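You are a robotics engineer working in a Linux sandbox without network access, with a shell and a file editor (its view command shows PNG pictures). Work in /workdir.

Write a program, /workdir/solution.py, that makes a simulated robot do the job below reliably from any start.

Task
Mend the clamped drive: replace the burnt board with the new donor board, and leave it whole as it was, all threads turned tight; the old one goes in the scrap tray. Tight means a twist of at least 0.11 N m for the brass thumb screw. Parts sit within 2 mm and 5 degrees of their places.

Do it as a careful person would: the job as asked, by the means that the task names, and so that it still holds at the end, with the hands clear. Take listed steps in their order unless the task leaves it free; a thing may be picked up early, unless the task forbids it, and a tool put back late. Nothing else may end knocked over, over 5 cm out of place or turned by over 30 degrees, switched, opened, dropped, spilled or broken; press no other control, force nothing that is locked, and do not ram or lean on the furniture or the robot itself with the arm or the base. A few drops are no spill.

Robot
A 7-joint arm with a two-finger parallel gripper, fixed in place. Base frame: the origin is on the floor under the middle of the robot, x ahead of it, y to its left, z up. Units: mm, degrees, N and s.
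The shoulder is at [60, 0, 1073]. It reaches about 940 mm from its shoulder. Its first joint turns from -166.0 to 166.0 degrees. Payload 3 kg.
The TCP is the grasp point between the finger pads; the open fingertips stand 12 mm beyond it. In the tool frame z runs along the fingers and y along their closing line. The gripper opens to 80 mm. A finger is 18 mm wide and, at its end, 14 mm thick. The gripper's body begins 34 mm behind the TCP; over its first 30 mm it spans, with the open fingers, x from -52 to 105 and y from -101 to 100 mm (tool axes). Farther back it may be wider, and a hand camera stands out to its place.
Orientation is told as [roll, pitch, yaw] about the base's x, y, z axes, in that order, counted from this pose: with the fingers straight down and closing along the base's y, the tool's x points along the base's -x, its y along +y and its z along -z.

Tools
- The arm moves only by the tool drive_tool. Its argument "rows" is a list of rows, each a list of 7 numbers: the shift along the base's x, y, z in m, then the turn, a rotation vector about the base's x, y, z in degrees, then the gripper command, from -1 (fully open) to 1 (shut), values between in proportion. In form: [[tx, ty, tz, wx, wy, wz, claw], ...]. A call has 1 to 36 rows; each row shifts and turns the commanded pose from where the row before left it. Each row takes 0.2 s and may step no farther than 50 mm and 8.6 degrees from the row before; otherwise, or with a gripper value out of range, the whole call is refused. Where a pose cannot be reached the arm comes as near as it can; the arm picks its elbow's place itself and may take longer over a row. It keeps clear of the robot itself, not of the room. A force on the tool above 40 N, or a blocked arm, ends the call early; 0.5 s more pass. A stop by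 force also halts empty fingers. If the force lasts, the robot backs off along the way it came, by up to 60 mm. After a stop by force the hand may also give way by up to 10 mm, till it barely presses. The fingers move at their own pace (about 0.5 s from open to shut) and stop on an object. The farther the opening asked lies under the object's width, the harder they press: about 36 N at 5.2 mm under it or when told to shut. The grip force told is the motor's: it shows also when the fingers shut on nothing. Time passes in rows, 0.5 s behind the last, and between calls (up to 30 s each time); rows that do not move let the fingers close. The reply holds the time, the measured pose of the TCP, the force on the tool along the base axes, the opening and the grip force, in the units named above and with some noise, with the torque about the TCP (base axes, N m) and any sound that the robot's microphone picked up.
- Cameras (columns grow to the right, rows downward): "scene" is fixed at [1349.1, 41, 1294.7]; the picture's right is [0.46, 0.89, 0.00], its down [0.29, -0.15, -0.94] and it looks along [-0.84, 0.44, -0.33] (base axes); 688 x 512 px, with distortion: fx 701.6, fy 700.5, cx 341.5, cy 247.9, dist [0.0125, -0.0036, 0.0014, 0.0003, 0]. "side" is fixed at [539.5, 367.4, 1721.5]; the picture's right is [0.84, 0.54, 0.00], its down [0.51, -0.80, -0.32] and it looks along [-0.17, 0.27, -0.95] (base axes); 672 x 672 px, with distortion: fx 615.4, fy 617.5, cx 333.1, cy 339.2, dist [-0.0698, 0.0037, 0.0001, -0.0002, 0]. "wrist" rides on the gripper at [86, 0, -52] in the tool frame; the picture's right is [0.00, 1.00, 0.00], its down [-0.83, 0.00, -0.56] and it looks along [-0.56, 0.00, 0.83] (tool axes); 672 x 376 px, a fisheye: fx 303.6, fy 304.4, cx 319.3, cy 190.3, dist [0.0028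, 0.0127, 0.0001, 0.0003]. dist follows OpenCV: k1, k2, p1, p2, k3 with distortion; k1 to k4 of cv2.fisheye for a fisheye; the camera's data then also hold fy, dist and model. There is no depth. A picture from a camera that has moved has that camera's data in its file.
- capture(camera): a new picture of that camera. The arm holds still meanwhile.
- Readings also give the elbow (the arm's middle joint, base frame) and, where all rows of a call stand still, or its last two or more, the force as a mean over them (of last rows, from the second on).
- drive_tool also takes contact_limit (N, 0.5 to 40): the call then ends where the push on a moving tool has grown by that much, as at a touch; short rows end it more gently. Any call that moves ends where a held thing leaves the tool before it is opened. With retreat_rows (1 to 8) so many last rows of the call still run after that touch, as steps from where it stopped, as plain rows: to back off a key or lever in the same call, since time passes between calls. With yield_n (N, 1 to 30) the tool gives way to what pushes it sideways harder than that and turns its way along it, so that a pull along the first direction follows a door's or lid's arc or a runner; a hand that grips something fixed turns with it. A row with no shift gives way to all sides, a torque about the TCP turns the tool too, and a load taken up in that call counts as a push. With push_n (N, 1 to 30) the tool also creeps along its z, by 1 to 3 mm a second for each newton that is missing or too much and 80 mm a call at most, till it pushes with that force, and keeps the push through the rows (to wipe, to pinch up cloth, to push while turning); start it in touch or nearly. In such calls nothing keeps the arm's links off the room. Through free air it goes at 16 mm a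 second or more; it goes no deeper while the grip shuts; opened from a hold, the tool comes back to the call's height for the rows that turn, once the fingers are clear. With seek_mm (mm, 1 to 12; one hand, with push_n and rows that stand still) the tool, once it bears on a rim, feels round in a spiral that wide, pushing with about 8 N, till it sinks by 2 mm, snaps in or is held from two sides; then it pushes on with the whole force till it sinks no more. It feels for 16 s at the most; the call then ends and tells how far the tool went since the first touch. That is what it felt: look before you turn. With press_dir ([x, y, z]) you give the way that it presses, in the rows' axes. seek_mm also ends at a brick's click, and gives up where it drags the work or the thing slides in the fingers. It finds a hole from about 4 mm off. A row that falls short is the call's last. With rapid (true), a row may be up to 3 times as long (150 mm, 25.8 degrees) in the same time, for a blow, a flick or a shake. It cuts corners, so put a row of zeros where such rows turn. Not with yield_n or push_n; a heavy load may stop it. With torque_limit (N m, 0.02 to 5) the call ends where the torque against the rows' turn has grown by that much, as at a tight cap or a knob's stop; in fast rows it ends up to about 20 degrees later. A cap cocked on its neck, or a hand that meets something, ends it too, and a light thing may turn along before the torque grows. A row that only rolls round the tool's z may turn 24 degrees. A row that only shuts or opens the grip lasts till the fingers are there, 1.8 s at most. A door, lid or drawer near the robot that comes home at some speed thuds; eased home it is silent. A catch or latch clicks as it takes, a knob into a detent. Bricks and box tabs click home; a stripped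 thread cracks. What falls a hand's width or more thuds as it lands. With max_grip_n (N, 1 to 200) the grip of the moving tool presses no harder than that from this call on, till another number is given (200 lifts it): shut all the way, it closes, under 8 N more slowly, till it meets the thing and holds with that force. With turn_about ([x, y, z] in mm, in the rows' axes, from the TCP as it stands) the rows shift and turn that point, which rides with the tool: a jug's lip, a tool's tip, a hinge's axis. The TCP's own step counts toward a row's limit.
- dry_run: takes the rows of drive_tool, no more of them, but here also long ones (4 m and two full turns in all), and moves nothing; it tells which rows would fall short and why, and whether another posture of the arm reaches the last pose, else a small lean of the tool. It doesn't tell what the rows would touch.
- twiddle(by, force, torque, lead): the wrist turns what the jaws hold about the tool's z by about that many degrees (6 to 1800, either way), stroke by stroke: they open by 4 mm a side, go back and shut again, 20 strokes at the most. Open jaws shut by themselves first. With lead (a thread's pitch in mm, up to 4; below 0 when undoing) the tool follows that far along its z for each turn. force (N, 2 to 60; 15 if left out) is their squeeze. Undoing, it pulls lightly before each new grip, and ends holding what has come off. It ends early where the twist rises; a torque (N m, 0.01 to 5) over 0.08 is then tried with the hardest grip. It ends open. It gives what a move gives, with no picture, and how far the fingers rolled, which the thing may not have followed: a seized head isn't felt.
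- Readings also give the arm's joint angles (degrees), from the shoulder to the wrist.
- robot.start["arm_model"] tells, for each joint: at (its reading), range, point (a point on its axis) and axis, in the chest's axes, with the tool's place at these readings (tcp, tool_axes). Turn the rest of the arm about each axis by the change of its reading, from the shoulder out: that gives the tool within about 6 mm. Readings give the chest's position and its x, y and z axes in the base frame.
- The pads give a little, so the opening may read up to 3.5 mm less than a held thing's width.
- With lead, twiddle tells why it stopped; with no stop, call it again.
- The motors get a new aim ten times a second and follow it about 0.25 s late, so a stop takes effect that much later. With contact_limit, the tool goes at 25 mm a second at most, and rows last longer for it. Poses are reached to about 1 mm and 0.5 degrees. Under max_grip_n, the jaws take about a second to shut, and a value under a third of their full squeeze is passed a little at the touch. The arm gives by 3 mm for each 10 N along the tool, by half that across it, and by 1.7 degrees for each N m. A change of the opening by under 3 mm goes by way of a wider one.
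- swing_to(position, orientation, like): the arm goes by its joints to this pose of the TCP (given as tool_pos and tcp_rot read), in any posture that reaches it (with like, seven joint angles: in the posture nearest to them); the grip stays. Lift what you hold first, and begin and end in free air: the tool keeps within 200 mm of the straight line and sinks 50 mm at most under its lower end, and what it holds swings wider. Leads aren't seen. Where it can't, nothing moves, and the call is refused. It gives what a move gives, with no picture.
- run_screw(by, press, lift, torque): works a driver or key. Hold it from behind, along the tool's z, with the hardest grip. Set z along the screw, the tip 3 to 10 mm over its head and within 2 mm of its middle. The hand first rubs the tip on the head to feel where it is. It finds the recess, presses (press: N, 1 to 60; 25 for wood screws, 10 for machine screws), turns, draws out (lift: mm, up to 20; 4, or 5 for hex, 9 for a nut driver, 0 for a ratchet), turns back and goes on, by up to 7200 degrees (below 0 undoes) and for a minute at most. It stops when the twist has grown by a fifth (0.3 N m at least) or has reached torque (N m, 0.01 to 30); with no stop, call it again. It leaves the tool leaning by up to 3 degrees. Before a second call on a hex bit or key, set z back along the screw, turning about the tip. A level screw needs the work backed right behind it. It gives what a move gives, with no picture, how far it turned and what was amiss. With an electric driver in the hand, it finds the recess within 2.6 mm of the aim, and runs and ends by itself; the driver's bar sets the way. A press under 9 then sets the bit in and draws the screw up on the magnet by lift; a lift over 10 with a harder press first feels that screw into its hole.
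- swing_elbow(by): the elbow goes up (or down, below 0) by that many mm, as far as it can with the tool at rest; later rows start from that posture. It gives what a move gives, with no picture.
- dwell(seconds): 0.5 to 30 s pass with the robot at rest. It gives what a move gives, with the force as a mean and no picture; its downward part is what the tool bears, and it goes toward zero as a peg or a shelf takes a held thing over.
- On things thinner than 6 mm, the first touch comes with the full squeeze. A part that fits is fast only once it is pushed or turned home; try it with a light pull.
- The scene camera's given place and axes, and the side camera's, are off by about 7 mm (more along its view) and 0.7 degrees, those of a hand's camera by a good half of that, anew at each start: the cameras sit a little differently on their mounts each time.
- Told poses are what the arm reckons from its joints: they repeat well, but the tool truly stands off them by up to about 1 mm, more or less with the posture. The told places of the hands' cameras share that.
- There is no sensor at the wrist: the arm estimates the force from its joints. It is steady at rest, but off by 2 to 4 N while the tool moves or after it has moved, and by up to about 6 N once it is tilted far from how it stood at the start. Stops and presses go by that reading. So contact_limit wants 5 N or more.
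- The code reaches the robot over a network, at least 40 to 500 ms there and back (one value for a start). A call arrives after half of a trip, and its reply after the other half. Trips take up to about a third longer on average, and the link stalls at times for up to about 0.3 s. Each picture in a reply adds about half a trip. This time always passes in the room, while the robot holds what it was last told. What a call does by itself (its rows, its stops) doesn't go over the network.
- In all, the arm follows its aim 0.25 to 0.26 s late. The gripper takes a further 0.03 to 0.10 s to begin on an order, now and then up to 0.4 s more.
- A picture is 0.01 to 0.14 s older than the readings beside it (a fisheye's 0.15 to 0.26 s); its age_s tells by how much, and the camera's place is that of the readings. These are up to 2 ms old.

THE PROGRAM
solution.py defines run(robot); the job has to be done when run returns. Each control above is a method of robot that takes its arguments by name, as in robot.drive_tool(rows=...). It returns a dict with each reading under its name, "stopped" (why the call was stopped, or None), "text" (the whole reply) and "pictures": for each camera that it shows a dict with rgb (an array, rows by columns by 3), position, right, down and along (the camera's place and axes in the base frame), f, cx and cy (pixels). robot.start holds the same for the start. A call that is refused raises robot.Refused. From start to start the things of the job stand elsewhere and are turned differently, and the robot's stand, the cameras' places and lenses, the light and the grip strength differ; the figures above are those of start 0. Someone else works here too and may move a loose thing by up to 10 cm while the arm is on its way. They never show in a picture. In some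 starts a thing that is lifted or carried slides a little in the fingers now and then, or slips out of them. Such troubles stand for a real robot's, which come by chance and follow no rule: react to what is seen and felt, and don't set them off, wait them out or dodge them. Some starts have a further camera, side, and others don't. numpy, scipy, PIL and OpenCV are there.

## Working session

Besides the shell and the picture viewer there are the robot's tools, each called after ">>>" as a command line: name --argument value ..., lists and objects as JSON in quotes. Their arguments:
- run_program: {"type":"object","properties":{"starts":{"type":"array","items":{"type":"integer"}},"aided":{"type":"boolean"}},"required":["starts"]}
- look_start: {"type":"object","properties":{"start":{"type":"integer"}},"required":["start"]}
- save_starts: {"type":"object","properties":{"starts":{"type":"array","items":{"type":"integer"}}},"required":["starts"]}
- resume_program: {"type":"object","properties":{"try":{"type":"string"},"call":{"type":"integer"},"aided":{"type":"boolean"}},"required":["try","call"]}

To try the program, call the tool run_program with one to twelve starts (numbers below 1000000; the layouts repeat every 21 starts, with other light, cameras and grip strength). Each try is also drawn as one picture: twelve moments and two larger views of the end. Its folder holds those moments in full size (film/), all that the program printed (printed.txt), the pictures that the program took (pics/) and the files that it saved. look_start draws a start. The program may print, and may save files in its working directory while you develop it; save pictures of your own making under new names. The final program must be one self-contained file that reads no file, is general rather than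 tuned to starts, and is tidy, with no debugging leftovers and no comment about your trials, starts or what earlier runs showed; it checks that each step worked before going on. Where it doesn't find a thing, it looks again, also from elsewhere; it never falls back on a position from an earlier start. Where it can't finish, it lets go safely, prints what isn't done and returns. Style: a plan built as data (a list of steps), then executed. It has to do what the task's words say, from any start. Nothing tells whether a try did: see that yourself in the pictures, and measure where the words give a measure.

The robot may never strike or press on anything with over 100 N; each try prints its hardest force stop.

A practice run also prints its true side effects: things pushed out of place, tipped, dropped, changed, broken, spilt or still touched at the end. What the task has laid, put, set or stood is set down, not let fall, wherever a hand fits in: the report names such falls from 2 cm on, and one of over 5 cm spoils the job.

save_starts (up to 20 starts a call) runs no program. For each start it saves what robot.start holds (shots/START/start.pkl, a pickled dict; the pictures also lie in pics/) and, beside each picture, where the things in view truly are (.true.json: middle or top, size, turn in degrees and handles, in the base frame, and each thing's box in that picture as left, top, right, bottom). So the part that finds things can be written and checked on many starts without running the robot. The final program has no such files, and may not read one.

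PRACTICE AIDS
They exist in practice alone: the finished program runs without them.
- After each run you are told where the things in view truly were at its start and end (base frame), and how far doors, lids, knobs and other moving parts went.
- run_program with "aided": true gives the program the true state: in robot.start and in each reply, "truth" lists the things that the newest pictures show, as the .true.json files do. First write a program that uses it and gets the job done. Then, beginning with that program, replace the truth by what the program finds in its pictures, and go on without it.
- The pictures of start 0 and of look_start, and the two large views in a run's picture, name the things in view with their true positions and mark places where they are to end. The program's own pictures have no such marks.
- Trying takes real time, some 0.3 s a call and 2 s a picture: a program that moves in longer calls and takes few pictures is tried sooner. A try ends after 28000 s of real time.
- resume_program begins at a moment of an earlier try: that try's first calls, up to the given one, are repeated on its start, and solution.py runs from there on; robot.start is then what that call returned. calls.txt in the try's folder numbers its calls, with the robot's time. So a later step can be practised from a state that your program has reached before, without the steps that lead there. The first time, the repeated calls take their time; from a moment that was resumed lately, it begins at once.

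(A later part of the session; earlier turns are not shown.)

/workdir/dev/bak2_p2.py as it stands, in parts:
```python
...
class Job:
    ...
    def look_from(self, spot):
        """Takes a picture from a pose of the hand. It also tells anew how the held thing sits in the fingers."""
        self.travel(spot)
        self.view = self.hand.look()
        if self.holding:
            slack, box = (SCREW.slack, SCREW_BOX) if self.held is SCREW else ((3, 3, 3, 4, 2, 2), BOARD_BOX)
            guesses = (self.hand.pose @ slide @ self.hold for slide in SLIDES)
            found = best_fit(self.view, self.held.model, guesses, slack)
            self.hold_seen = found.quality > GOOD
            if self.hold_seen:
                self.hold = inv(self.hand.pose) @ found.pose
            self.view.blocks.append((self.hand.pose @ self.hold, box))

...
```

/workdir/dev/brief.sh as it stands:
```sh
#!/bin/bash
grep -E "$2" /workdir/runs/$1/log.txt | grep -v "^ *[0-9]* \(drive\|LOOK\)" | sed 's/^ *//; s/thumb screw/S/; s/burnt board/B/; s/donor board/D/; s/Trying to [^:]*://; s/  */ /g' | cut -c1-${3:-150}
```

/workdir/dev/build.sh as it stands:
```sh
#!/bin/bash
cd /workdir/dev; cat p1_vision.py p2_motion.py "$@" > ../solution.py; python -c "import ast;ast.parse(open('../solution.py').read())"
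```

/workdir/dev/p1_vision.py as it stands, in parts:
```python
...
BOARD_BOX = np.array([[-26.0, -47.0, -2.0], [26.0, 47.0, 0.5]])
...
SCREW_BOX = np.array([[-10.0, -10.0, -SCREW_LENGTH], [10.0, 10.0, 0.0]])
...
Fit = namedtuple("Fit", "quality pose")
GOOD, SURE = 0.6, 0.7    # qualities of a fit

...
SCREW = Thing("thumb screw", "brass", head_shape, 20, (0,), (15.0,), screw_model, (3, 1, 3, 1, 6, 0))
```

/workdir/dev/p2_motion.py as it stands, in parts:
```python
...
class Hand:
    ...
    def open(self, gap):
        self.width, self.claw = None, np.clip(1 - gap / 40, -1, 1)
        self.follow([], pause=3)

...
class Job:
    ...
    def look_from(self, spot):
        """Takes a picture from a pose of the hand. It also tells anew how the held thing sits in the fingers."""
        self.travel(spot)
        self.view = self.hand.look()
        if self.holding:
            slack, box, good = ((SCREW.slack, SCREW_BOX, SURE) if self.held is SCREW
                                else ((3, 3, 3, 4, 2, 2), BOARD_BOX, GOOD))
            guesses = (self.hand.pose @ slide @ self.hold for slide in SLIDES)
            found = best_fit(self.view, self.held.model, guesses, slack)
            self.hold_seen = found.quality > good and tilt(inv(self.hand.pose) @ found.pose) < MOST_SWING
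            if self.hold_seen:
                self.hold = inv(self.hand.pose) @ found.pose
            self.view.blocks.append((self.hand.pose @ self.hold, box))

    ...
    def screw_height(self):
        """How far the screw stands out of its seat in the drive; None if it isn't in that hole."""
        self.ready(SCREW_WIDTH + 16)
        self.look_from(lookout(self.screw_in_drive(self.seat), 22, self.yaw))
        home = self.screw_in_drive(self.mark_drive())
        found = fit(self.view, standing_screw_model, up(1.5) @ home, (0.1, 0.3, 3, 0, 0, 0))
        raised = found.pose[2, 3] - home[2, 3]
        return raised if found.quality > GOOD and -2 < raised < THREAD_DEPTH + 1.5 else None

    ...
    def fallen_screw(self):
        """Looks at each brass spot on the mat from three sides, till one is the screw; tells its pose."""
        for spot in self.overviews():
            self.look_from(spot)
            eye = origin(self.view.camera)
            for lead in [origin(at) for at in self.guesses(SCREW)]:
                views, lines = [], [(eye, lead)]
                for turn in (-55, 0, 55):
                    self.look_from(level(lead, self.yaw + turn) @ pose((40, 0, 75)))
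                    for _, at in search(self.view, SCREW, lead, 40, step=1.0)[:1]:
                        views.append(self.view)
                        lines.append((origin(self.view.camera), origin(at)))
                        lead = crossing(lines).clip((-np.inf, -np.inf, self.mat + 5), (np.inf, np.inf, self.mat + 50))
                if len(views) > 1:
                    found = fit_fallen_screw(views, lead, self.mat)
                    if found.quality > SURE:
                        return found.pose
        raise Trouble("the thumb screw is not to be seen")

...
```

```bash
cd /workdir/runs; grep -H "HOLD thumb screw" 0[23]*/log.txt | sed 's/\/log.txt: *HOLD thumb screw//; s/  */ /g' | awk '{t=$NF; sub("t","",t); if (t+0>=16) print}' | sed 's/ at \[/ @[/' | awk '{k=$1; c[k]++; if (c[k]<=4) print}' | cut -c1-170
```

```text
023_start21 False q0.57 [ 0.03 0.15 -2.04] [0. 0. 0.] @[329.43 489.24 796.16] y89.6 t0.1 true [330.0, 489.0, 810.0] y99 t180
023_start21 False q0.60 [ 0.03 0.15 -2.04] [0. 0. 0.] @[329.23 490.24 795.96] y89.6 t0.1 true [330.0, 490.0, 810.0] y99 t180
023_start21 False q0.60 [ 0.03 0.15 -2.04] [0. 0. 0.] @[329.13 490.23 795.96] y90.0 t0.1 true [330.0, 490.0, 810.0] y99 t180
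023_start21 True q0.62 [-3.46 -0.22 -1.81] [ 0. -24.77 -0.1 ] @[329.92 490.87 797.39] y90.0 t24.8 true [330.0, 489.0, 810.0] y99 t180
023_start22 False q0.50 [ -0.79 -0.39 -11.84] [-179.8 -12.38 179.8 ] @[392. 552.31 807.29] y89.7 t119.5 true [391.0, 552.0, 806.0] y-180 t108
023_start22 False q0.58 [ -0.79 -0.39 -11.84] [-179.8 -12.38 179.8 ] @[390.91 549.48 807.07] y89.0 t118.5 true [390.0, 549.0, 806.0] y180 t107
023_start22 True q0.63 [-3.06 -0. -2.04] [ 0.03 -26.91 -0.21] @[379.05 492.3 798.86] y90.2 t27.0 true [379.0, 496.0, 804.0] y-179 t90
023_start22 True q0.75 [-3.12 0.03 -7.84] [ 0.28 -59.53 -0.6 ] @[380.3 493.61 795.01] y89.7 t32.5 true [380.0, 496.0, 801.0] y-150 t63
023_start23 False q0.59 [ -1.91 -0.41 -14.17] [ 179.84 -26.1 -179.89] @[440.6 490.96 804.96] y90.1 t95.3 true [440.0, 494.0, 810.0] y-174 t103
023_start23 False q0.56 [ -1.91 -0.41 -14.17] [ 179.84 -26.1 -179.89] @[439.71 488.39 805.88] y90.0 t94.5 true [439.0, 492.0, 811.0] y-174 t102
023_start23 False q0.48 [ -1.91 -0.41 -14.17] [ 179.84 -26.1 -179.89] @[438.61 485.8 805.4 ] y90.0 t93.4 true [438.0, 489.0, 811.0] y-175 t101
023_start23 True q0.67 [-9.41 -0.3 -8.74] [ 179.81 -36.57 -178.78] @[436.76 484.7 813.01] y90.7 t82.2 true [436.0, 487.0, 811.0] y-175 t101
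023_start24 True q0.71 [-4.36 -0.07 -0.46] [ -0.06 -49.63 0.19] @[379.64 543.99 803.27] y90.0 t49.6 true [380.0, 546.0, 804.0] y-173 t62
023_start24 True q0.77 [-4.68 -0.11 -0.52] [ 0.03 -52.52 0.47] @[380.41 545.43 820.07] y89.8 t52.4 true [380.0, 547.0, 820.0] y-174 t61
023_start24 True q0.80 [-4.86 -0.13 -0.06] [ -0.04 -54.19 0.82] @[381.76 546.66 821.42] y90.1 t54.1 true [382.0, 549.0, 821.0] y-175 t66
023_start24 True q0.80 [-4.68 -0.1 -0.1 ] [ -0.03 -54.15 0.56] @[379.98 545.3 821.68] y90.1 t55.5 true [380.0, 548.0, 822.0] y-175 t68
030_start24 False q0.48 [-0.45 0.31 -4.62] [0. 0. 0.] @[379.5 540.02 797.59] y89.8 t0.3 true [380.0, 534.0, 806.0] y171 t70
030_start24 False q0.51 [-0.45 0.31 -4.62] [0. 0. 0.] @[381. 540.42 797.39] y89.8 t0.3 true [382.0, 534.0, 806.0] y171 t70
030_start24 False q0.56 [-0.45 0.31 -4.62] [0. 0. 0.] @[381. 540.42 797.49] y89.8 t0.3 true [382.0, 534.0, 806.0] y171 t70
030_start24 False q0.52 [-0.45 0.31 -4.62] [0. 0. 0.] @[381.1 540.48 797.48] y89.8 t0.4 true [382.0, 534.0, 806.0] y171 t70
030_start25 True q1.00 [ 6.7 0.03 -5.69] [ 0.03 18.18 0.21] @[330.33 442.26 793.91] y89.9 t18.2 true [330.0, 442.0, 794.0] y53 t18
031_start27 True q0.76 [-8.21 -0.16 -1.7 ] [ 0.07 -31.5 -0.23] @[381.76 488.06 800.27] y89.8 t31.5 true [381.0, 489.0, 798.0] y23 t26
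031_start27 True q0.81 [-8.37 -0.08 -1.54] [ 0.3 -31.57 -0.92] @[382.31 486.81 786.67] y89.7 t19.7 true [381.0, 486.0, 784.0] y23 t26
031_start27 True q0.84 [-6.84 -0.05 -2.97] [ 0.72 -47.05 -1.45] @[382.7 492.78 817.96] y89.5 t47.3 true [381.0, 490.0, 815.0] y23 t26
031_start27 True q0.81 [-7.22 0. -3.05] [ 0.74 -53.87 -2.27] @[382.2 492.1 783.08] y89.5 t7.0 true [381.0, 487.0, 783.0] y24 t21
033_start24 False q0.52 [ 0.6 0.13 -1.47] [0. 0. 0.] @[446.59 683.08 818.33] y90.0 t0.1 true [447.0, 684.0, 824.0] y-108 t60
```

```bash
cd /workdir/dev; python - <<'EOF'
s=open('p2_motion.py').read()
old=s[s.index('            slack, box, good = (('):s.index('            guesses = (self.hand.pose @ slide')]
s=s.replace(old,'''            slack, box = (SCREW.slack, SCREW_BOX) if self.held is SCREW else ((3, 3, 3, 4, 2, 2), BOARD_BOX)
''')
s=s.replace('found.quality > good and','found.quality > GOOD and')
s=s.replace('found.quality > SURE','found.quality > GOOD + 0.12')
open('p2_motion.py','w').write(s)
s=open('p1_vision.py').read()
s=s.replace('GOOD, SURE = 0.6, 0.7    # qualities of a fit','GOOD = 0.6    # the quality at which a fit is believed')
open('p1_vision.py','w').write(s)
EOF
grep -n "SURE\|^GOOD" p1_vision.py p2_motion.py; ./build.sh dbg.py inject.py
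```

```text
p1_vision.py:257:GOOD = 0.6    # the quality at which a fit is believed
```

>>> run_program --starts '[21,34,35,36]' --aided true

```text
start 21: the program ran to its end; ended at 783 s after 418 calls; force stops 0; side effects: none; picture: runs/037_start21/film.png
truly, at the start (base frame, mm): donor board middle [203.0, 577.0, 770.0], turned -8.0 degrees; brass thumb screw middle [397.0, 633.0, 795.0], turned 0.0 degrees; burnt board middle [395.0, 635.0, 790.0], turned 0.0 degrees; scrap tray top [527.0, 540.0, 756.0], turned 0.0 degrees; screw rest middle [330.0, 490.0, 759.0], turned 0.0 degrees; scrap tray middle [527.0, 540.0, 763.0], turned 0.0 degrees; board rest middle [203.0, 577.0, 759.0], turned -8.0 degrees
truly, at the end (base frame, mm): donor board middle [203.0, 577.0, 770.0], turned -8.0 degrees; brass thumb screw middle [415.0, 536.0, 761.0], turned -6.0 degrees; burnt board middle [395.0, 635.0, 790.0], turned 0.0 degrees; scrap tray top [527.0, 540.0, 756.0], turned 0.0 degrees; screw rest middle [331.0, 489.0, 759.0], turned 0.0 degrees; scrap tray middle [527.0, 540.0, 763.0], turned 0.0 degrees; board rest middle [203.0, 577.0, 759.0], turned -8.0 degrees; yellow cloth middle [683.0, 565.0, 768.0], its own corners [[764.0, 545.0, 757.0], [705.0, 510.0, 751.0], [618.0, 481.0, 757.0], [687.0, 695.0, 751.0]], 35% lying open
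Trying to undo the thumb screw and stand it in its rest: injected slip.
Trying to undo the thumb screw and stand it in its rest: the fingers can't get down at the thumb screw.
Trying to undo the thumb screw and stand it in its rest: the fingers can't get down at the thumb screw.
Trying to undo the thumb screw and stand it in its rest: the fingers can't get down at the thumb screw.
Trying to undo the thumb screw and stand it in its rest: the fingers can't get down at the thumb screw.
Trying to undo the thumb screw and stand it in its rest: the fingers can't get down at the thumb screw.
Trying to undo the thumb screw and stand it in its rest: the fingers can't get down at the thumb screw.
Trying to undo the thumb screw and stand it in its rest: the fingers can't get down at the thumb screw.
Trying to undo the thumb screw and stand it in its rest: the fingers can't get down at the thumb screw.
Trying to undo the thumb screw and stand it in its rest: the fingers can't get down at the thumb screw.
Trying to undo the thumb screw and stand it in its rest: the thumb screw had to be moved to a free place first.
Trying to undo the thumb screw and stand it in its rest: the thumb screw had to be pushed over first.
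Not done: undo the thumb screw and stand it in its rest; lay the burnt board in the scrap tray; seat the donor board on the drive; turn the thumb screw in; tighten the thumb screw.

start 34: the program ran to its end; ended at 1060 s after 589 calls; force stops 0; side effects: none; picture: runs/037_start34/film.png
truly, at the start (base frame, mm): donor board middle [212.0, 557.0, 770.0], turned 10.0 degrees; brass thumb screw middle [397.0, 683.0, 795.0], turned 0.0 degrees; burnt board middle [395.0, 685.0, 790.0], turned 0.0 degrees; scrap tray top [527.0, 590.0, 756.0], turned 0.0 degrees; screw rest middle [330.0, 540.0, 759.0], turned 0.0 degrees; board rest middle [212.0, 557.0, 759.0], turned 10.0 degrees
truly, at the end (base frame, mm): donor board middle [395.0, 685.0, 790.0], turned -1.0 degrees; brass thumb screw middle [397.0, 683.0, 795.0], turned -138.0 degrees; burnt board middle [519.0, 590.0, 760.0], turned 0.0 degrees; scrap tray top [527.0, 590.0, 756.0], turned 0.0 degrees; screw rest middle [331.0, 541.0, 759.0], turned 1.0 degrees; scrap tray middle [527.0, 590.0, 763.0], turned 0.0 degrees; board rest middle [212.0, 557.0, 759.0], turned 10.0 degrees; yellow cloth middle [683.0, 614.0, 768.0], its own corners [[765.0, 595.0, 757.0], [706.0, 559.0, 751.0], [618.0, 531.0, 757.0], [687.0, 745.0, 751.0]], 35% lying open
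Trying to undo the thumb screw and stand it in its rest: injected slip.
Trying to undo the thumb screw and stand it in its rest: the thumb screw had to be moved to a free place first.
Trying to undo the thumb screw and stand it in its rest: what is held can't be lined up with the screw rest.
Trying to undo the thumb screw and stand it in its rest: what is held can't be lined up with the screw rest.
Trying to lay the burnt board in the scrap tray: injected slip.
Trying to seat the donor board on the drive: injected slip.
Trying to turn the thumb screw in: injected slip.
Trying to turn the thumb screw in: the thumb screw had to be moved to a free place first.
Trying to turn the thumb screw in: what is held can't be lined up with the drive.
Trying to turn the thumb screw in: what is held can't be lined up with the drive.
Trying to turn the thumb screw in: the thumb screw had to be pushed over first.
The drive is mended.

start 35: the program ran to its end; ended at 905 s after 483 calls; force stops 0; side effects: none; picture: runs/037_start35/film.png
truly, at the start (base frame, mm): donor board middle [146.0, 691.0, 770.0], turned -2.0 degrees; brass thumb screw middle [347.0, 683.0, 795.0], turned 0.0 degrees; burnt board middle [345.0, 685.0, 790.0], turned 0.0 degrees; scrap tray top [477.0, 590.0, 756.0], turned 0.0 degrees; blue corner bumper middle [-120.0, 556.0, 758.0], turned 4.0 degrees; blue corner bumper middle [-170.0, 550.0, 758.0], turned 95.0 degrees; ribbed case lid middle [-45.0, 685.0, 758.0], turned 12.0 degrees; screw rest middle [280.0, 540.0, 759.0], turned 0.0 degrees; board rest middle [146.0, 691.0, 759.0], turned -2.0 degrees; blue corner bumper middle [-220.0, 556.0, 758.0], turned -84.0 degrees; lower case half middle [-195.0, 670.0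, 758.0], turned 0.0 degrees
truly, at the end (base frame, mm): donor board middle [346.0, 685.0, 790.0], turned 0.0 degrees; brass thumb screw middle [347.0, 683.0, 795.0], turned 125.0 degrees; burnt board middle [470.0, 592.0, 760.0], turned -1.0 degrees; scrap tray top [480.0, 592.0, 756.0], turned -1.0 degrees; screw rest middle [279.0, 541.0, 759.0], turned 1.0 degrees; scrap tray middle [480.0, 592.0, 763.0], turned -1.0 degrees; board rest middle [146.0, 691.0, 759.0], turned -2.0 degrees; yellow cloth middle [633.0, 614.0, 768.0], its own corners [[715.0, 595.0, 757.0], [656.0, 559.0, 751.0], [568.0, 531.0, 757.0], [637.0, 745.0, 751.0]], 35% lying open; leaflet middle [308.0, 979.0, 883.0], turned 0.0 degrees
Trying to undo the thumb screw and stand it in its rest: injected slip.
Trying to lay the burnt board in the scrap tray: injected slip.
Trying to lay the burnt board in the scrap tray: it slipped out of the fingers.
Trying to lay the burnt board in the scrap tray: the fingers can't get down at the burnt board.
Trying to lay the burnt board in the scrap tray: the fingers can't get down at the burnt board.
Trying to lay the burnt board in the scrap tray: the fingers can't get down at the burnt board.
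Trying to lay the burnt board in the scrap tray: the fingers can't get down at the burnt board.
Trying to lay the burnt board in the scrap tray: the fingers can't get down at the burnt board.
Trying to lay the burnt board in the scrap tray: the burnt board had to be moved to a free place first.
Trying to seat the donor board on the drive: injected slip.
Trying to seat the donor board on the drive: the donor board had to be moved to a free place first.
Trying to turn the thumb screw in: injected slip.
Trying to turn the thumb screw in: the thumb screw had to be moved to a free place first.
Trying to turn the thumb screw in: what is held can't be lined up with the drive.
The drive is mended.

start 36: the program ran to its end; ended at 1111 s after 571 calls; force stops 1, the hardest at 49 N; side effects: none; picture: runs/037_start36/film.png
truly, at the start (base frame, mm): donor board middle [271.0, 442.0, 770.0], turned -9.0 degrees; brass thumb screw middle [447.0, 583.0, 795.0], turned 0.0 degrees; burnt board middle [445.0, 585.0, 790.0], turned 0.0 degrees; scrap tray top [577.0, 490.0, 756.0], turned 0.0 degrees; screw rest middle [380.0, 440.0, 759.0], turned 0.0 degrees; board rest middle [271.0, 442.0, 759.0], turned -9.0 degrees; scrap tray middle [577.0, 490.0, 763.0], turned 0.0 degrees; ribbed case lid middle [55.0, 585.0, 758.0], turned 12.0 degrees
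truly, at the end (base frame, mm): donor board middle [446.0, 584.0, 790.0], turned 0.0 degrees; brass thumb screw middle [447.0, 583.0, 795.0], turned 18.0 degrees; burnt board middle [570.0, 489.0, 760.0], turned 0.0 degrees; scrap tray top [577.0, 490.0, 756.0], turned 0.0 degrees; screw rest middle [375.0, 438.0, 759.0], turned 6.0 degrees; scrap tray middle [577.0, 490.0, 763.0], turned 0.0 degrees; board rest middle [271.0, 442.0, 759.0], turned -9.0 degrees; yellow cloth middle [733.0, 514.0, 768.0], its own corners [[815.0, 495.0, 757.0], [756.0, 459.0, 751.0], [668.0, 431.0, 757.0], [737.0, 645.0, 751.0]], 35% lying open; leaflet middle [393.0, 887.0, 883.0], turned 3.0 degrees
Trying to undo the thumb screw and stand it in its rest: injected slip.
Trying to undo the thumb screw and stand it in its rest: it slipped out of the fingers.
Trying to undo the thumb screw and stand it in its rest: the thumb screw had to be moved to a free place first.
Trying to undo the thumb screw and stand it in its rest: what is held can't be lined up with the screw rest.
Trying to lay the burnt board in the scrap tray: injected slip.
Trying to seat the donor board on the drive: injected slip.
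Trying to seat the donor board on the drive: the fingers can't get down at the donor board.
Trying to seat the donor board on the drive: the donor board had to be moved to a free place first.
Trying to turn the thumb screw in: injected slip.
Trying to turn the thumb screw in: the arm stopped in row 2: the force on the tool passed its limit at 49 N (the readings are from after the stop); the commanded pose is now the measured one.
Trying to turn the thumb screw in: what is held can't be lined up with the drive.
Trying to turn the thumb screw in: the thumb screw had to be pushed over first.
Trying to turn the thumb screw in: the thumb screw had to be moved to a free place first.
Trying to turn the thumb screw in: the thumb screw had to be pushed over first.
The drive is mended.
```

```bash
cd /workdir/dev; for s in 21 34 35 36; do echo "--- $s"; ./brief.sh 037_start$s 'INJECT|PRINT' 100 | tr '\n' '|'; echo; done
```

```text
--- 21
INJECT S 0.68|PRINT injected slip.|PRINT the fingers can't get down at the thumb screw.|PRINT the fingers can't get down at the thumb screw.|PRINT the fingers can't get down at the thumb screw.|PRINT the fingers can't get down at the thumb screw.|PRINT the fingers can't get down at the thumb screw.|PRINT the fingers can't get down at the thumb screw.|PRINT the fingers can't get down at the thumb screw.|PRINT the fingers can't get down at the thumb screw.|PRINT the fingers can't get down at the thumb screw.|PRINT the thumb screw had to be moved to a free place first.|PRINT the thumb screw had to be pushed over first.|PRINT Not done: undo the S and stand it in its rest; lay the B in the scrap tray; seat the D on the |
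--- 34
INJECT S 0.60|PRINT injected slip.|PRINT the thumb screw had to be moved to a free place first.|PRINT what is held can't be lined up with the screw rest.|PRINT what is held can't be lined up with the screw rest.|INJECT B 0.16|PRINT injected slip.|INJECT D 0.37|PRINT injected slip.|INJECT S 0.75|PRINT injected slip.|PRINT the thumb screw had to be moved to a free place first.|PRINT what is held can't be lined up with the drive.|PRINT what is held can't be lined up with the drive.|PRINT the thumb screw had to be pushed over first.|PRINT The drive is mended.|
--- 35
INJECT S 0.49|PRINT injected slip.|INJECT B 0.34|PRINT injected slip.|PRINT it slipped out of the fingers.|PRINT the fingers can't get down at the burnt board.|PRINT the fingers can't get down at the burnt board.|PRINT the fingers can't get down at the burnt board.|PRINT the fingers can't get down at the burnt board.|PRINT the fingers can't get down at the burnt board.|PRINT the burnt board had to be moved to a free place first.|INJECT D 0.44|PRINT injected slip.|PRINT the donor board had to be moved to a free place first.|INJECT S 0.81|PRINT injected slip.|PRINT the thumb screw had to be moved to a free place first.|PRINT what is held can't be lined up with the drive.|PRINT The drive is mended.|
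--- 36
INJECT S 0.92|PRINT injected slip.|PRINT it slipped out of the fingers.|PRINT the thumb screw had to be moved to a free place first.|PRINT what is held can't be lined up with the screw rest.|INJECT B 0.85|PRINT injected slip.|INJECT D 0.74|PRINT injected slip.|PRINT the fingers can't get down at the donor board.|PRINT the donor board had to be moved to a free place first.|INJECT S 0.95|PRINT injected slip.|PRINT the arm stopped in row 2: the force on the tool passed its limit at 49 N (the readings are fro|PRINT what is held can't be lined up with the drive.|PRINT the thumb screw had to be pushed over first.|PRINT the thumb screw had to be moved to a free place first.|PRINT the thumb screw had to be pushed over first.|PRINT The drive is mended.|
```

```bash
cd /workdir/dev; grep -n "FALLEN" ../runs/037_start21/log.txt | cut -c1-170 | head -5; n=$(grep -n "FALLEN" ../runs/037_start21/log.txt | head -1 | cut -d: -f1); sed -n "$((n+1)),$((n+24))p" ../runs/037_start21/log.txt | cut -c1-150; echo; ./brief.sh 037_start34 'HOLD thumb|FALLEN|PRINT' 170 | sed 's/FALLEN 3 \[[^]]*\]/F/; s/ at \[[^t]*t[0-9.]* / /' | head -34
```

```text
69:      FALLEN 3 [335.47 520.71 758.7 ] q0.86 [335.19 519.47 763.63] y73.7 t166.6 axis 74 true [336.0, 521.0, 764.0] y110 t180
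112:      FALLEN 3 [335.32 520.16 760.28] q0.85 [334.89 520.54 763.36] y32.1 t172.7 axis 32 true [336.0, 521.0, 764.0] y110 t180
155:      FALLEN 3 [335.56 521.02 759.83] q0.85 [334.8  520.79 763.4 ] y25.2 t174.3 axis 25 true [336.0, 521.0, 764.0] y110 t180
198:      FALLEN 3 [335.73 521.12 757.59] q0.85 [334.79 520.54 763.55] y25.6 t172.8 axis 26 true [336.0, 521.0, 764.0] y110 t180
241:      FALLEN 3 [335.67 520.99 759.38] q0.85 [335.07 520.64 763.26] y26.6 t174.7 axis 27 true [336.0, 521.0, 764.0] y110 t180
 48 drive open<ready<take<take_screw<park_screw t190 [303.3, 544.4, 833.6] [0.0, 0.0, 144.7] g 25.6 F [1.2, 0.5, -0.2] Mz -0.06  
 49 drive take<take_screw<park_screw t193 [335.7, 521.3, 830.6] [-0.1, 0.1, 73.8] g 25.6 F [0.7, 1.1, -0.4] Mz -0.03  
 50 drive take<take_screw<park_screw t194 [335.0, 520.9, 813.8] [0.0, 0.1, 73.8] g 25.6 F [1.1, -0.6, -0.3] Mz -0.08  
 51 drive take<take_screw<park_screw t196 [335.1, 520.8, 775.1] [-0.1, 0.1, 73.9] g 25.6 F [1.8, 1.0, 0.5] Mz 0.01  
 52 drive feel<take<take_screw<park_screw t198 [335.6, 520.8, 769.2] [-0.2, 0.1, 73.8] g 25.6 F [0.8, -0.1, 1.6] Mz -0.07 stopped in row 6: the force 
 53 drive feel<take<take_screw<park_screw t200 [335.5, 520.7, 769.2] [0.1, -0.2, 73.8] g 25.6 F [0.5, -1.0, 1.3] Mz 0.06 stopped in row 3: the force o
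 54 drive rise<ready<take<take_screw<park_screw t201 [334.9, 520.6, 831.3] [0.1, -0.3, 73.8] g 25.6 F [1.5, -0.4, -0.3] Mz -0.14  
 55 drive take<take_screw<park_screw t204 [335.2, 520.9, 831.1] [0.2, 0.0, -16.7] g 25.6 F [1.3, -0.5, 0.5] Mz 0.0  
 56 drive take<take_screw<park_screw t205 [335.5, 521.2, 813.5] [0.2, 0.0, -16.6] g 25.6 F [1.1, 0.7, 0.7] Mz -0.01  
 57 drive take<take_screw<park_screw t208 [335.4, 521.5, 777.5] [0.2, -0.1, -16.6] g 25.6 F [-0.6, 0.6, 6.0] Mz -0.03  
 58 drive feel<take<take_screw<park_screw t209 [335.3, 521.9, 777.3] [-0.1, -0.1, -16.2] g 25.6 F [1.5, 0.3, 1.7] Mz 0.11 stopped in row 3: the force 
 59 drive feel<take<take_screw<park_screw t210 [335.3, 521.7, 777.4] [-0.1, -0.1, -16.2] g 25.6 F [1.0, 0.0, 1.2] Mz -0.15 stopped in row 3: the force
 60 drive rise<ready<take<take_screw<park_screw t212 [335.8, 520.8, 830.2] [0.0, -0.1, -16.2] g 25.6 F [0.0, 0.8, 0.3] Mz 0.2  
 61 drive take<take_screw<park_screw t217 [335.4, 521.3, 830.6] [0.3, 0.1, 163.7] g 25.6 F [0.5, 0.7, -0.2] Mz -0.03  
 62 drive take<take_screw<park_screw t218 [335.5, 521.1, 813.3] [-0.1, -0.2, 163.6] g 25.6 F [0.8, 0.8, 0.4] Mz 0.1  
 63 drive take<take_screw<park_screw t220 [335.5, 520.8, 777.3] [-0.1, -0.1, 163.6] g 25.6 F [1.8, 0.6, 2.4] Mz -0.09  
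 64 drive feel<take<take_screw<park_screw t222 [335.4, 521.0, 777.3] [0.0, -0.1, 163.6] g 25.6 F [1.5, 1.6, 1.2] Mz -0.09 stopped in row 3: the force 
 65 drive feel<take<take_screw<park_screw t223 [335.5, 521.1, 777.3] [-0.1, -0.1, 163.6] g 25.6 F [2.0, 0.6, 1.1] Mz 0.03 stopped in row 3: the force 
 66 drive rise<back_off<take<take_screw<park_screw t224 [335.7, 520.8, 785.5] [0.2, 0.2, 163.6] g 25.6 F [1.3, -0.1, -0.1] Mz -0.08  
PRINT Trying to undo the thumb screw and stand it in its rest: the fingers can't get down at the thumb screw.
 67 drive rise<ready<screw_height<park_screw t226 [335.3, 521.0, 830.5] [0.1, 0.2, 163.6] g 25.6 F [0.5, -1.2, -2.1] Mz 0.0  
 68 drive open<ready<screw_height<park_screw t227 [335.2, 521.0, 830.5] [0.1, 0.2, 163.6] g 33.6 F [0.4, -1.1, -2.2] Mz -0.05  
 69 drive look_from<screw_height<park_screw t230 [396.1, 633.1, 830.2] [-0.2, 0.4, 89.8] g 33.6 F [1.2, -0.2, 0.4] Mz 0.0  
 70 drive look_from<screw_height<park_screw t231 [396.7, 632.3, 827.8] [0.0, -0.1, 89.9] g 33.6 F [0.7, -0.8, 1.3] Mz -0.1  

PRINT injected slip.
F q0.45 [622.79 548.84 773.33] y-82.8 t151.5 axis -83 true [376.0, 511.0, 761.0] y-177 t90
F q0.37 [ 49.56 698.91 763.55] y100.6 t107.7 axis 101 true [376.0, 511.0, 761.0] y-177 t90
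F q0.90 [375.52 510.71 760.41] y91.9 t83.9 axis 92 true [376.0, 511.0, 761.0] y-177 t90
PRINT the thumb screw had to be moved to a free place first.
F q0.87 [401.42 563.76 761.21] y-1.6 t88.5 axis -2 true [402.0, 565.0, 761.0] y90 t90
HOLD S False q0.83 [-1.88 0.14 -0.16] [0. 0. 0.] true [331.0, 543.0, 794.0] y0 t28
HOLD S False q0.83 [-1.88 0.14 -0.16] [0. 0. 0.] true [331.0, 543.0, 794.0] y0 t28
HOLD S False q0.83 [-1.88 0.14 -0.16] [0. 0. 0.] true [331.0, 543.0, 794.0] y0 t28
HOLD S False q0.88 [-1.88 0.14 -0.16] [0. 0. 0.] true [331.0, 543.0, 794.0] y0 t28
HOLD S False q0.83 [-1.88 0.14 -0.16] [0. 0. 0.] true [331.0, 543.0, 794.0] y0 t28
HOLD S False q0.83 [-1.88 0.14 -0.16] [0. 0. 0.] true [331.0, 543.0, 794.0] y0 t28
HOLD S False q0.83 [-1.88 0.14 -0.16] [0. 0. 0.] true [332.0, 543.0, 794.0] y0 t28
HOLD S False q0.80 [-1.88 0.14 -0.16] [0. 0. 0.] true [332.0, 543.0, 794.0] y0 t28
PRINT what is held can't be lined up with the screw rest.
F q0.90 [413.74 558.03 760.95] y-90.6 t96.8 axis -91 true [414.0, 558.0, 761.0] y0 t90
HOLD S False q0.76 [-2.46 -0.14 -0.44] [0. 0. 0.] true [331.0, 543.0, 798.0] y3 t28
HOLD S False q0.94 [-2.46 -0.14 -0.44] [0. 0. 0.] true [331.0, 543.0, 798.0] y3 t28
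HOLD S False q0.82 [-2.46 -0.14 -0.44] [0. 0. 0.] true [331.0, 543.0, 799.0] y3 t28
HOLD S False q0.94 [-2.46 -0.14 -0.44] [0. 0. 0.] true [331.0, 543.0, 799.0] y3 t28
HOLD S False q0.87 [-2.46 -0.14 -0.44] [0. 0. 0.] true [331.0, 543.0, 799.0] y3 t28
HOLD S False q0.76 [-2.46 -0.14 -0.44] [0. 0. 0.] true [331.0, 544.0, 798.0] y2 t28
HOLD S False q0.88 [-2.46 -0.14 -0.44] [0. 0. 0.] true [331.0, 544.0, 798.0] y2 t28
HOLD S False q0.87 [-2.46 -0.14 -0.44] [0. 0. 0.] true [331.0, 544.0, 798.0] y3 t28
PRINT what is held can't be lined up with the screw rest.
F q0.92 [413.38 561.02 759.98] y-90.7 t74.2 axis -91 true [414.0, 562.0, 760.0] y1 t72
HOLD S True q0.92 [-3.6 0.08 -4.77] [0. 0.27 0.05] true [331.0, 539.0, 794.0] y5 t0
HOLD S True q0.92 [-3.61 0.08 -4.75] [0. 0.33 0.13] true [331.0, 540.0, 797.0] y5 t0
HOLD S True q0.92 [-3.98 0.05 -4.49] [0. 0.48 0.05] true [331.0, 540.0, 782.0] y5 t1
PRINT injected slip.
PRINT injected slip.
PRINT injected slip.
F q0.88 [383.36 570.97 761. ] y145.7 t87.1 axis 146 true [384.0, 572.0, 761.0] y56 t90
PRINT the thumb screw had to be moved to a free place first.
```

```bash
cd /workdir/dev; n=$(grep -n "passed its limit" ../runs/037_start36/log.txt | head -1 | cut -d: -f1); sed -n "$((n-14)),$((n+12))p" ../runs/037_start36/log.txt | cut -c1-170
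```

```text
364 LOOK look_from<fallen_screw<take_screw<refit_screw
365 drive look_from<fallen_screw<take_screw<refit_screw t671 [487.2, 649.5, 842.6] [-0.2, 0.0, 35.0] g 33.4 F [0.6, -2.2, -0.3] Mz -0.05  
366 LOOK look_from<fallen_screw<take_screw<refit_screw
367 drive look_from<fallen_screw<take_screw<refit_screw t674 [448.5, 646.8, 870.7] [0.0, 0.2, 90.1] g 33.4 F [0.6, -0.7, -0.7] Mz -0.11  
368 LOOK look_from<fallen_screw<take_screw<refit_screw
369 drive look_from<fallen_screw<take_screw<refit_screw t676 [417.2, 629.8, 869.3] [0.0, 0.1, 145.0] g 33.4 F [0.2, -0.9, 0.5] Mz -0.01  
370 LOOK look_from<fallen_screw<take_screw<refit_screw
      FALLEN 3 [449.7  606.8  794.44] q0.77 [451.29 607.68 786.76] y-137.6 t11.1 axis -138 true [451.0, 606.0, 800.0] y136 t180
371 drive open<ready<take<take_screw<refit_screw t679 [416.9, 629.9, 869.2] [0.0, 0.1, 144.9] g 25.5 F [-0.1, -0.8, 0.4] Mz -0.03  
372 drive take<take_screw<refit_screw t681 [450.3, 607.2, 851.2] [-0.1, -0.5, 89.8] g 25.5 F [0.1, -0.5, -0.7] Mz 0.01  
373 drive take<take_screw<refit_screw t684 [449.8, 607.1, 812.3] [0.2, 0.0, 89.9] g 25.5 F [-0.2, -0.6, 1.0] Mz -0.07  
374 drive feel<take<take_screw<refit_screw t686 [450.7, 606.8, 800.4] [0.2, 0.0, 89.9] g 25.5 F [0.6, -0.4, 0.3] Mz -0.06  
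375 drive grip<take<take_screw<refit_screw t693 [453.1, 606.7, 800.2] [-0.3, 0.2, 89.9] g 19.8 F [6.1, 1.5, -0.9] Mz -0.03  
376 drive rise<take<take_screw<refit_screw t694 [453.2, 606.7, 800.3] [0.0, 0.3, 89.9] g 19.8 F [10.7, 6.6, -15.0] Mz 0.05  
377 drive rise<look_from<bring<start_screw<refit_screw t695 [452.3, 605.6, 804.4] [0.1, 0.2, 90.4] g 20.9 F [0.4, -0.7, 0.7] Mz -0.12 stopped in row 2: the force on the t
PRINT Trying to turn the thumb screw in: the arm stopped in row 2: the force on the tool passed its limit at 49 N (the readings are from after the stop); the commanded po
378 drive rise<look_from<bring<start_screw<refit_screw t696 [452.3, 605.5, 820.7] [0.1, 0.4, 90.4] g 16.7 F [0.9, -1.5, -1.3] Mz 0.02  
379 drive look_from<bring<start_screw<refit_screw t698 [449.9, 583.2, 822.5] [-0.2, 0.2, 89.8] g 16.7 F [-0.3, -2.0, -1.7] Mz -0.04  
380 LOOK look_from<bring<start_screw<refit_screw
      HOLD thumb screw False q0.39 [ 0.07  2.82 -1.56] [ 0.09 -0.2   0.3 ] at [447.07 583.28 808.93] y89.9 t0.1 true [451.0, 590.0, 819.0] y139 t177
      MARK_DRIVE [ 0.16 -0.4  -0.  ]
381 drive look_from<bring<start_screw<refit_screw t700 [450.0, 583.3, 823.1] [-0.2, 0.2, 89.8] g 16.7 F [-0.1, -2.0, -2.0] Mz 0.07  
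382 LOOK look_from<bring<start_screw<refit_screw
      HOLD thumb screw False q0.39 [ 0.07  2.82 -1.56] [ 0.09 -0.2   0.3 ] at [447.17 583.38 809.53] y89.9 t0.1 true [451.0, 590.0, 820.0] y139 t177
      MARK_DRIVE [ 0.49 -0.51 -0.  ]
383 drive look_from<bring<start_screw<refit_screw t702 [450.0, 583.3, 823.0] [-0.1, 0.2, 89.8] g 16.7 F [-0.4, -1.8, -2.0] Mz 0.07  
384 LOOK look_from<bring<start_screw<refit_screw
```

```bash
cd /workdir/dev; grep -h "right_screw\|FALLEN\|grip<take<take_screw" ../runs/037_start34/log.txt | cut -c1-175 | sed 's/<take_screw<[a-z_]*//; s/FALLEN 3 \[[^]]*\]/F/' | sed -n '5,37p'; echo;  grep -h "right_screw\|FALLEN\|grip<take<take_screw" ../runs/036_start32/log.txt | cut -c1-175 | sed 's/<take_screw//; s/FALLEN 3 \[[^]]*\]/F/' | sed -n '11,22p'
```

```text
      F q0.87 [401.42 563.76 761.21] y-1.6 t88.5 axis -2 true [402.0, 565.0, 761.0] y90 t90
106 drive grip<take t277 [408.6, 563.7, 767.5] [0.0, -0.1, 178.3] g 16.8 F [-1.1, -1.4, -0.9] Mz -0.02  
108 drive rise<right_screw t279 [408.2, 563.6, 810.0] [0.0, -0.1, 178.3] g 16.6 F [-2.5, -1.5, 0.6] Mz -0.11  
109 drive right_screw t283 [346.9, 610.9, 810.3] [0.2, 18.1, 89.9] g 16.6 F [-1.6, -0.6, -2.1] Mz -0.07  
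110 drive right_screw t284 [346.6, 611.8, 783.1] [0.2, 18.1, 89.5] g 16.6 F [-2.8, -1.0, -0.8] Mz 0.01  
111 drive feel<right_screw t286 [346.7, 617.2, 782.8] [0.2, 18.5, 89.5] g 16.6 F [-2.6, -0.8, -0.5] Mz 0.08 stopped in row 6: the force on the tool chang
112 drive feel<right_screw t287 [347.0, 617.2, 782.6] [0.2, 18.3, 89.4] g 16.6 F [-3.1, -1.0, -0.7] Mz 0.09 stopped in row 3: the force on the tool chang
113 drive grip<right_screw t289 [347.0, 617.2, 782.5] [0.2, 18.3, 89.4] g 17.2 F [-2.6, -0.1, -0.6] Mz 0.09  
114 drive right_screw t296 [346.9, 624.7, 795.1] [0.1, 1.2, 89.2] g 17.1 F [-2.2, -3.8, -1.4] Mz -0.11 stopped in row 32: the force on the tool changed b
115 drive right_screw t297 [346.6, 625.5, 797.4] [-0.4, -0.4, 89.7] g 17.2 F [-2.5, -4.2, -0.7] Mz -0.06  
116 drive grip<right_screw t299 [346.8, 625.6, 797.4] [-0.4, -0.3, 89.7] g 16.6 F [-2.6, -5.2, -0.3] Mz -0.02  
      F q0.90 [413.74 558.03 760.95] y-90.6 t96.8 axis -91 true [414.0, 558.0, 761.0] y0 t90
165 drive grip<take t353 [413.5, 551.5, 766.5] [-0.2, 0.1, 89.5] g 16.6 F [-1.5, -1.0, -0.9] Mz -0.07  
167 drive rise<right_screw t355 [413.7, 551.6, 807.9] [-0.2, 0.1, 89.5] g 16.6 F [-0.9, 0.1, -1.5] Mz -0.04  
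168 drive right_screw t356 [345.7, 611.4, 807.9] [0.0, 17.9, 89.0] g 16.6 F [-2.4, -0.3, -0.6] Mz 0.0  
169 drive right_screw t358 [346.1, 611.8, 783.1] [0.0, 18.0, 89.5] g 16.6 F [-1.3, -1.1, -0.3] Mz -0.07  
170 drive feel<right_screw t359 [346.7, 617.6, 782.7] [0.0, 18.0, 89.5] g 16.6 F [0.0, -1.3, 1.0] Mz -0.11 stopped in row 6: the force on the tool change
171 drive feel<right_screw t360 [346.8, 617.6, 782.5] [0.0, 18.2, 89.4] g 16.6 F [-0.8, -1.0, -0.2] Mz 0.0 stopped in row 3: the force on the tool change
172 drive grip<right_screw t362 [346.8, 617.6, 782.4] [0.0, 18.2, 89.4] g 17.2 F [-0.5, -0.5, -0.6] Mz -0.09  
173 drive right_screw t369 [346.7, 624.4, 794.5] [0.0, 1.9, 89.6] g 17.2 F [-1.9, -3.0, -0.4] Mz -0.04 stopped in row 31: the force on the tool changed b
174 drive right_screw t370 [346.1, 625.5, 796.5] [-0.1, -0.2, 89.0] g 17.2 F [-2.2, -5.8, -1.4] Mz -0.12  
175 drive grip<right_screw t372 [346.7, 625.3, 796.7] [-0.2, -0.5, 89.0] g 16.6 F [-3.0, -6.3, -1.2] Mz 0.04  
      F q0.92 [413.38 561.02 759.98] y-90.7 t74.2 axis -91 true [414.0, 562.0, 760.0] y1 t72
224 drive grip<take t428 [413.5, 554.6, 769.8] [0.0, -0.2, 89.4] g 16.6 F [-1.1, -2.4, 1.6] Mz 0.03  
226 drive rise<right_screw t430 [412.8, 554.6, 813.7] [0.1, -0.1, 89.4] g 16.6 F [-1.9, -1.3, -1.6] Mz -0.12  
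227 drive right_screw t432 [346.1, 610.8, 812.3] [0.2, 8.0, 89.2] g 16.6 F [-2.4, 0.6, -0.7] Mz -0.04  
228 drive right_screw t433 [346.7, 610.8, 786.7] [0.1, 8.0, 89.2] g 16.6 F [-2.3, -1.4, -2.2] Mz -0.03  
229 drive feel<right_screw t434 [346.7, 616.8, 786.1] [-0.3, 8.5, 89.6] g 16.6 F [-1.3, -1.8, -1.2] Mz -0.02 stopped in row 6: the force on the tool chan
230 drive feel<right_screw t436 [347.0, 616.8, 785.8] [0.2, 8.3, 89.6] g 16.6 F [-1.9, -1.5, -1.5] Mz -0.21 stopped in row 3: the force on the tool chang
231 drive grip<right_screw t438 [347.1, 616.7, 785.7] [0.2, 8.3, 89.6] g 17.2 F [-2.0, -0.8, -2.0] Mz -0.21  
232 drive right_screw t445 [346.9, 632.3, 797.9] [-0.1, -0.1, 89.4] g 17.1 F [-2.0, -3.3, -2.1] Mz -0.16  
233 drive right_screw t446 [347.1, 626.1, 797.8] [-0.2, -0.2, 89.4] g 17.1 F [-1.5, -1.0, -2.0] Mz -0.03  
234 drive grip<right_screw t448 [347.1, 626.1, 797.7] [-0.2, -0.2, 89.4] g 16.5 F [-1.5, -1.0, -1.6] Mz -0.08  

      F q0.88 [457.12 511.12 760.54] y-57.6 t92.4 axis -58 true [459.0, 511.0, 761.0] y33 t90
 92 drive grip<take t260 [461.3, 505.3, 766.6] [-0.2, -0.1, 122.4] g 16.8 F [-0.8, -0.4, -1.0] Mz 0.14  
 94 drive rise<right_screw t263 [461.1, 505.7, 808.5] [-0.2, -0.1, 122.4] g 16.8 F [1.8, 0.7, -2.3] Mz -0.03  
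 95 drive right_screw t265 [396.4, 560.8, 808.3] [0.0, 18.3, 89.7] g 16.8 F [0.7, -1.5, -1.7] Mz 0.08  
 96 drive right_screw t266 [396.7, 561.0, 782.5] [0.0, 18.2, 89.8] g 16.8 F [-0.9, 0.2, -2.7] Mz 0.09  
 97 drive feel<right_screw t268 [396.8, 567.7, 782.2] [0.1, 18.6, 89.7] g 16.8 F [-0.6, -1.6, -2.9] Mz 0.1 stopped in row 6: the force on the tool changed by as muc
 98 drive feel<right_screw t270 [397.1, 567.7, 782.2] [0.1, 18.1, 89.7] g 16.8 F [0.2, -1.8, -2.5] Mz 0.07 stopped in row 3: the force on the tool changed by as muc
 99 drive grip<right_screw t272 [397.1, 567.6, 782.2] [0.1, 18.1, 89.7] g 17.2 F [0.5, -0.8, -2.5] Mz 0.06  
100 drive right_screw t279 [397.5, 580.9, 796.5] [0.0, 0.5, 89.5] g 17.2 F [0.6, -5.7, 1.6] Mz -0.02  
101 drive right_screw t280 [395.8, 577.8, 796.3] [0.0, -0.3, 89.5] g 17.2 F [0.7, 0.9, -0.7] Mz 0.05  
102 drive grip<right_screw t282 [395.6, 578.0, 796.3] [0.2, -0.5, 89.9] g 16.8 F [0.6, 0.5, -0.7] Mz 0.04  
      F q0.88 [463.99 509.99 760.42] y-117.0 t96.6 axis -117 true [465.0, 510.0, 761.0] y-26 t90
```

```bash
cd /workdir/dev; n=$(grep -n "INJECT burnt" ../runs/037_start35/log.txt | head -1 | cut -d: -f1); sed -n "$n,$((n+75))p" ../runs/037_start35/log.txt | grep -v "LOOK\|look_from" | sed 's/<take_board<scrap_board//; s/ Mz [-0-9.]*//' | cut -c1-140; grep -n "SEES burnt" ../runs/037_start35/log.txt | awk 'NR%3==0' | cut -c1-130
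```

```text
      INJECT burnt board 0.34
PRINT Trying to lay the burnt board in the scrap tray: injected slip.
 97 drive rise<ready t260 [418.7, 639.8, 832.2] [0.2, 0.1, 90.4] g 20.1 F [-1.6, 0.1, -1.8]  
 98 drive open<ready t261 [418.8, 639.8, 832.3] [0.1, 0.1, 90.4] g 17.0 F [-2.1, 0.2, -1.6]  
      SEES burnt board True q0.88 [388.47 675.25 772.82] y0.1 t43.1 true [390.0, 674.0, 773.0] y0 t44 0.8s
      SEES burnt board True q1.00 [389.43 674.24 772.73] y0.2 t43.8 true [390.0, 674.0, 773.0] y0 t44 0.0s
      SEES burnt board True q0.85 [390.08 673.56 772.6 ] y0.1 t44.3 true [390.0, 674.0, 773.0] y0 t44 0.0s
105 drive rise<ready<take t267 [387.5, 674.0, 832.1] [0.1, 0.0, 89.9] g 17.0 F [-1.7, 0.0, -0.1]  
106 drive open<ready<take t268 [387.5, 674.0, 832.2] [0.1, 0.0, 89.9] g 52.0 F [-1.6, -0.5, -0.5]  
107 drive take t272 [411.9, 659.5, 832.4] [0.0, 0.0, 0.1] g 52.0 F [-1.5, 0.8, -0.4]  
108 drive take t272 [411.7, 659.6, 819.7] [0.0, 0.0, 0.3] g 52.0 F [0.4, -0.7, -0.7]  
109 drive take t275 [410.8, 659.7, 781.2] [-0.7, -0.1, 0.2] g 52.0 F [0.4, 0.4, 0.9]  
110 drive feel<take t277 [410.9, 660.0, 769.7] [-0.2, 0.0, 0.3] g 52.0 F [-1.4, -0.8, 1.2]  
111 drive grip<take t279 [410.9, 660.0, 769.8] [-0.2, 0.0, 0.2] g 42.8 F [-1.7, -0.5, 0.5]  
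112 drive rise<take t280 [411.1, 660.0, 777.5] [-0.2, 0.0, 0.2] g 42.8 F [-0.2, -0.5, -2.0]  
114 drive open<rise<put_aside<take t284 [410.8, 659.6, 814.5] [-0.3, 0.0, 0.2] g 53.0 F [0.3, -0.7, -1.5]  
114 drive rise<put_aside<take t284 [410.8, 659.6, 814.5] [-0.3, 0.0, 0.2] g 53.0 F [0.3, -0.7, -1.5]  
PRINT Trying to lay the burnt board in the scrap tray: it slipped out of the fingers.
115 drive rise<ready t285 [410.6, 659.4, 831.9] [-0.3, 0.0, 0.2] g 53.0 F [-1.4, 0.1, -2.6]  
116 drive open<ready t286 [410.6, 659.4, 832.0] [-0.3, 0.0, 0.2] g 16.0 F [-1.4, 0.4, -2.4]  
      SEES burnt board True q1.00 [402.86 683.44 764.03] y-1.0 t20.9 true [403.0, 682.0, 765.0] y-1 t21 0.5s
      SEES burnt board True q1.00 [402.86 682.71 764.01] y-1.0 t21.0 true [403.0, 682.0, 765.0] y-1 t21 0.0s
      SEES burnt board True q1.00 [403.02 682.75 764.63] y-1.0 t21.5 true [403.0, 682.0, 765.0] y-1 t21 0.0s
123 drive rise<ready<take t293 [401.5, 682.6, 832.6] [-0.3, 0.0, 89.1] g 16.0 F [-0.6, -0.8, -1.4]  
124 drive open<ready<take t295 [401.4, 682.7, 832.5] [-0.3, 0.0, 89.1] g 52.0 F [-0.9, -0.6, -1.5]  
125 drive take t298 [423.2, 668.8, 832.3] [0.2, 0.0, -1.5] g 52.0 F [0.7, -0.3, 0.4]  
126 drive take t299 [423.2, 668.8, 820.5] [0.2, 0.0, -1.0] g 52.0 F [0.0, 0.4, 1.2]  
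127 drive take t301 [423.1, 669.0, 786.5] [0.0, -0.2, -1.1] g 52.4 F [-2.6, -1.9, 7.2]  
128 drive feel<take t303 [423.0, 669.3, 786.7] [0.0, 0.0, -1.1] g 52.0 F [-2.3, -1.3, 1.4] stopped in row 4: the force on the tool changed b
129 drive feel<take t304 [423.0, 669.0, 786.8] [0.0, 0.0, -1.1] g 52.0 F [-1.1, -1.0, 1.0] stopped in row 4: the force on the tool changed b
130 drive rise<back_off<take t305 [423.2, 668.9, 794.3] [0.2, 0.0, -1.1] g 52.0 F [-0.1, 0.1, -2.2]  
PRINT Trying to lay the burnt board in the scrap tray: the fingers can't get down at the burnt board.
131 drive rise<ready t306 [422.9, 668.4, 832.3] [0.2, 0.0, -1.1] g 52.0 F [-0.9, 0.7, -2.4]  
132 drive open<ready t308 [422.9, 668.4, 832.3] [0.2, 0.0, -1.1] g 16.0 F [-0.5, 0.5, -2.1]  
      SEES burnt board True q1.00 [402.64 683.15 764.95] y-1.1 t21.1 true [403.0, 682.0, 765.0] y-1 t21 0.0s
      SEES burnt board True q1.00 [402.64 682.64 764.48] y-1.0 t21.5 true [403.0, 682.0, 765.0] y-1 t21 0.0s
137 drive rise<ready<take t313 [401.1, 682.3, 831.9] [0.1, 0.1, 88.9] g 16.0 F [-1.2, 0.3, -0.7]  
138 drive open<ready<take t315 [401.1, 682.3, 832.0] [0.1, 0.1, 88.9] g 52.0 F [-1.0, -0.6, -0.6]  
139 drive take t318 [423.0, 668.5, 832.2] [0.3, -0.3, -1.1] g 52.0 F [-1.8, 0.4, -1.9]  
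140 drive take t319 [422.9, 668.3, 819.2] [0.3, -0.3, -1.0] g 52.0 F [-0.9, 0.1, -0.2]  
141 drive take t321 [423.2, 668.7, 786.4] [0.0, 0.1, -1.2] g 52.4 F [-1.3, 0.0, 7.9]  
142 drive feel<take t322 [423.1, 668.7, 786.6] [0.0, 0.3, -1.1] g 52.4 F [-1.4, -0.5, 2.1] stopped in row 3: the force on the tool changed b
143 drive feel<take t324 [422.9, 668.6, 786.8] [0.4, -0.1, -1.2] g 52.0 F [-1.0, -1.1, 1.4] stopped in row 4: the force on the tool changed 
144 drive rise<back_off<take t325 [422.8, 668.1, 794.1] [0.5, -0.1, -1.2] g 52.0 F [0.2, 0.0, -1.7]  
PRINT Trying to lay the burnt board in the scrap tray: the fingers can't get down at the burnt board.
145 drive rise<ready t326 [422.7, 668.3, 832.6] [0.5, -0.1, -1.2] g 52.0 F [-0.3, -0.3, -2.0]  
146 drive open<ready t328 [422.8, 668.3, 832.6] [0.5, -0.1, -1.2] g 16.0 F [-0.7, -0.5, -1.7]  
      SEES burnt board True q1.00 [402.67 683.37 764.9 ] y-1.1 t21.2 true [403.0, 682.0, 765.0] y-1 t21 0.0s
      SEES burnt board True q1.00 [402.53 682.6  764.38] y-1.0 t21.5 true [403.0, 682.0, 765.0] y-1 t21 0.0s
151 drive rise<ready<take t333 [400.8, 682.8, 832.3] [0.0, 0.1, 89.1] g 16.0 F [-1.6, 0.4, -1.4]  
152 drive open<ready<take t334 [400.8, 682.8, 832.3] [0.0, 0.1, 88.6] g 52.0 F [-0.5, 0.1, -0.1]  
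153 drive take t338 [422.7, 667.4, 832.1] [0.3, 0.1, -1.3] g 52.0 F [-1.4, 0.3, -0.9]  
154 drive take t338 [422.8, 667.3, 820.0] [0.3, 0.1, -1.2] g 52.0 F [-0.1, 1.3, -0.2]  
155 drive take t341 [422.8, 668.6, 786.2] [-0.1, -0.1, -0.9] g 52.4 F [-3.5, -2.6, 7.3]  
156 drive feel<take t342 [422.7, 668.6, 786.3] [-0.3, -0.3, -1.0] g 52.4 F [-1.5, -2.0, 0.4] stopped in row 4: the force on the tool changed
137:      SEES burnt board True q0.88 [388.47 675.25 772.82] y0.1 t43.1 true [390.0, 674.0, 773.0] y0 t44 0.8s
159:      SEES burnt board True q1.00 [402.86 683.44 764.03] y-1.0 t20.9 true [403.0, 682.0, 765.0] y-1 t21 0.5s
179:      SEES burnt board True q1.00 [402.64 683.15 764.95] y-1.1 t21.1 true [403.0, 682.0, 765.0] y-1 t21 0.0s
199:      SEES burnt board True q1.00 [402.53 682.6  764.38] y-1.0 t21.5 true [403.0, 682.0, 765.0] y-1 t21 0.0s
230:      SEES burnt board True q1.00 [401.4  682.72 763.67] y-0.7 t21.2 true [403.0, 682.0, 765.0] y-1 t21 0.0s
250:      SEES burnt board True q1.00 [402.62 682.58 764.43] y-1.0 t21.6 true [403.0, 682.0, 765.0] y-1 t21 0.0s
278:      SEES burnt board True q1.00 [362.79 565.75 755.85] y0.6 t0.3 true [363.0, 565.0, 756.0] y0 t0 0.0s
```

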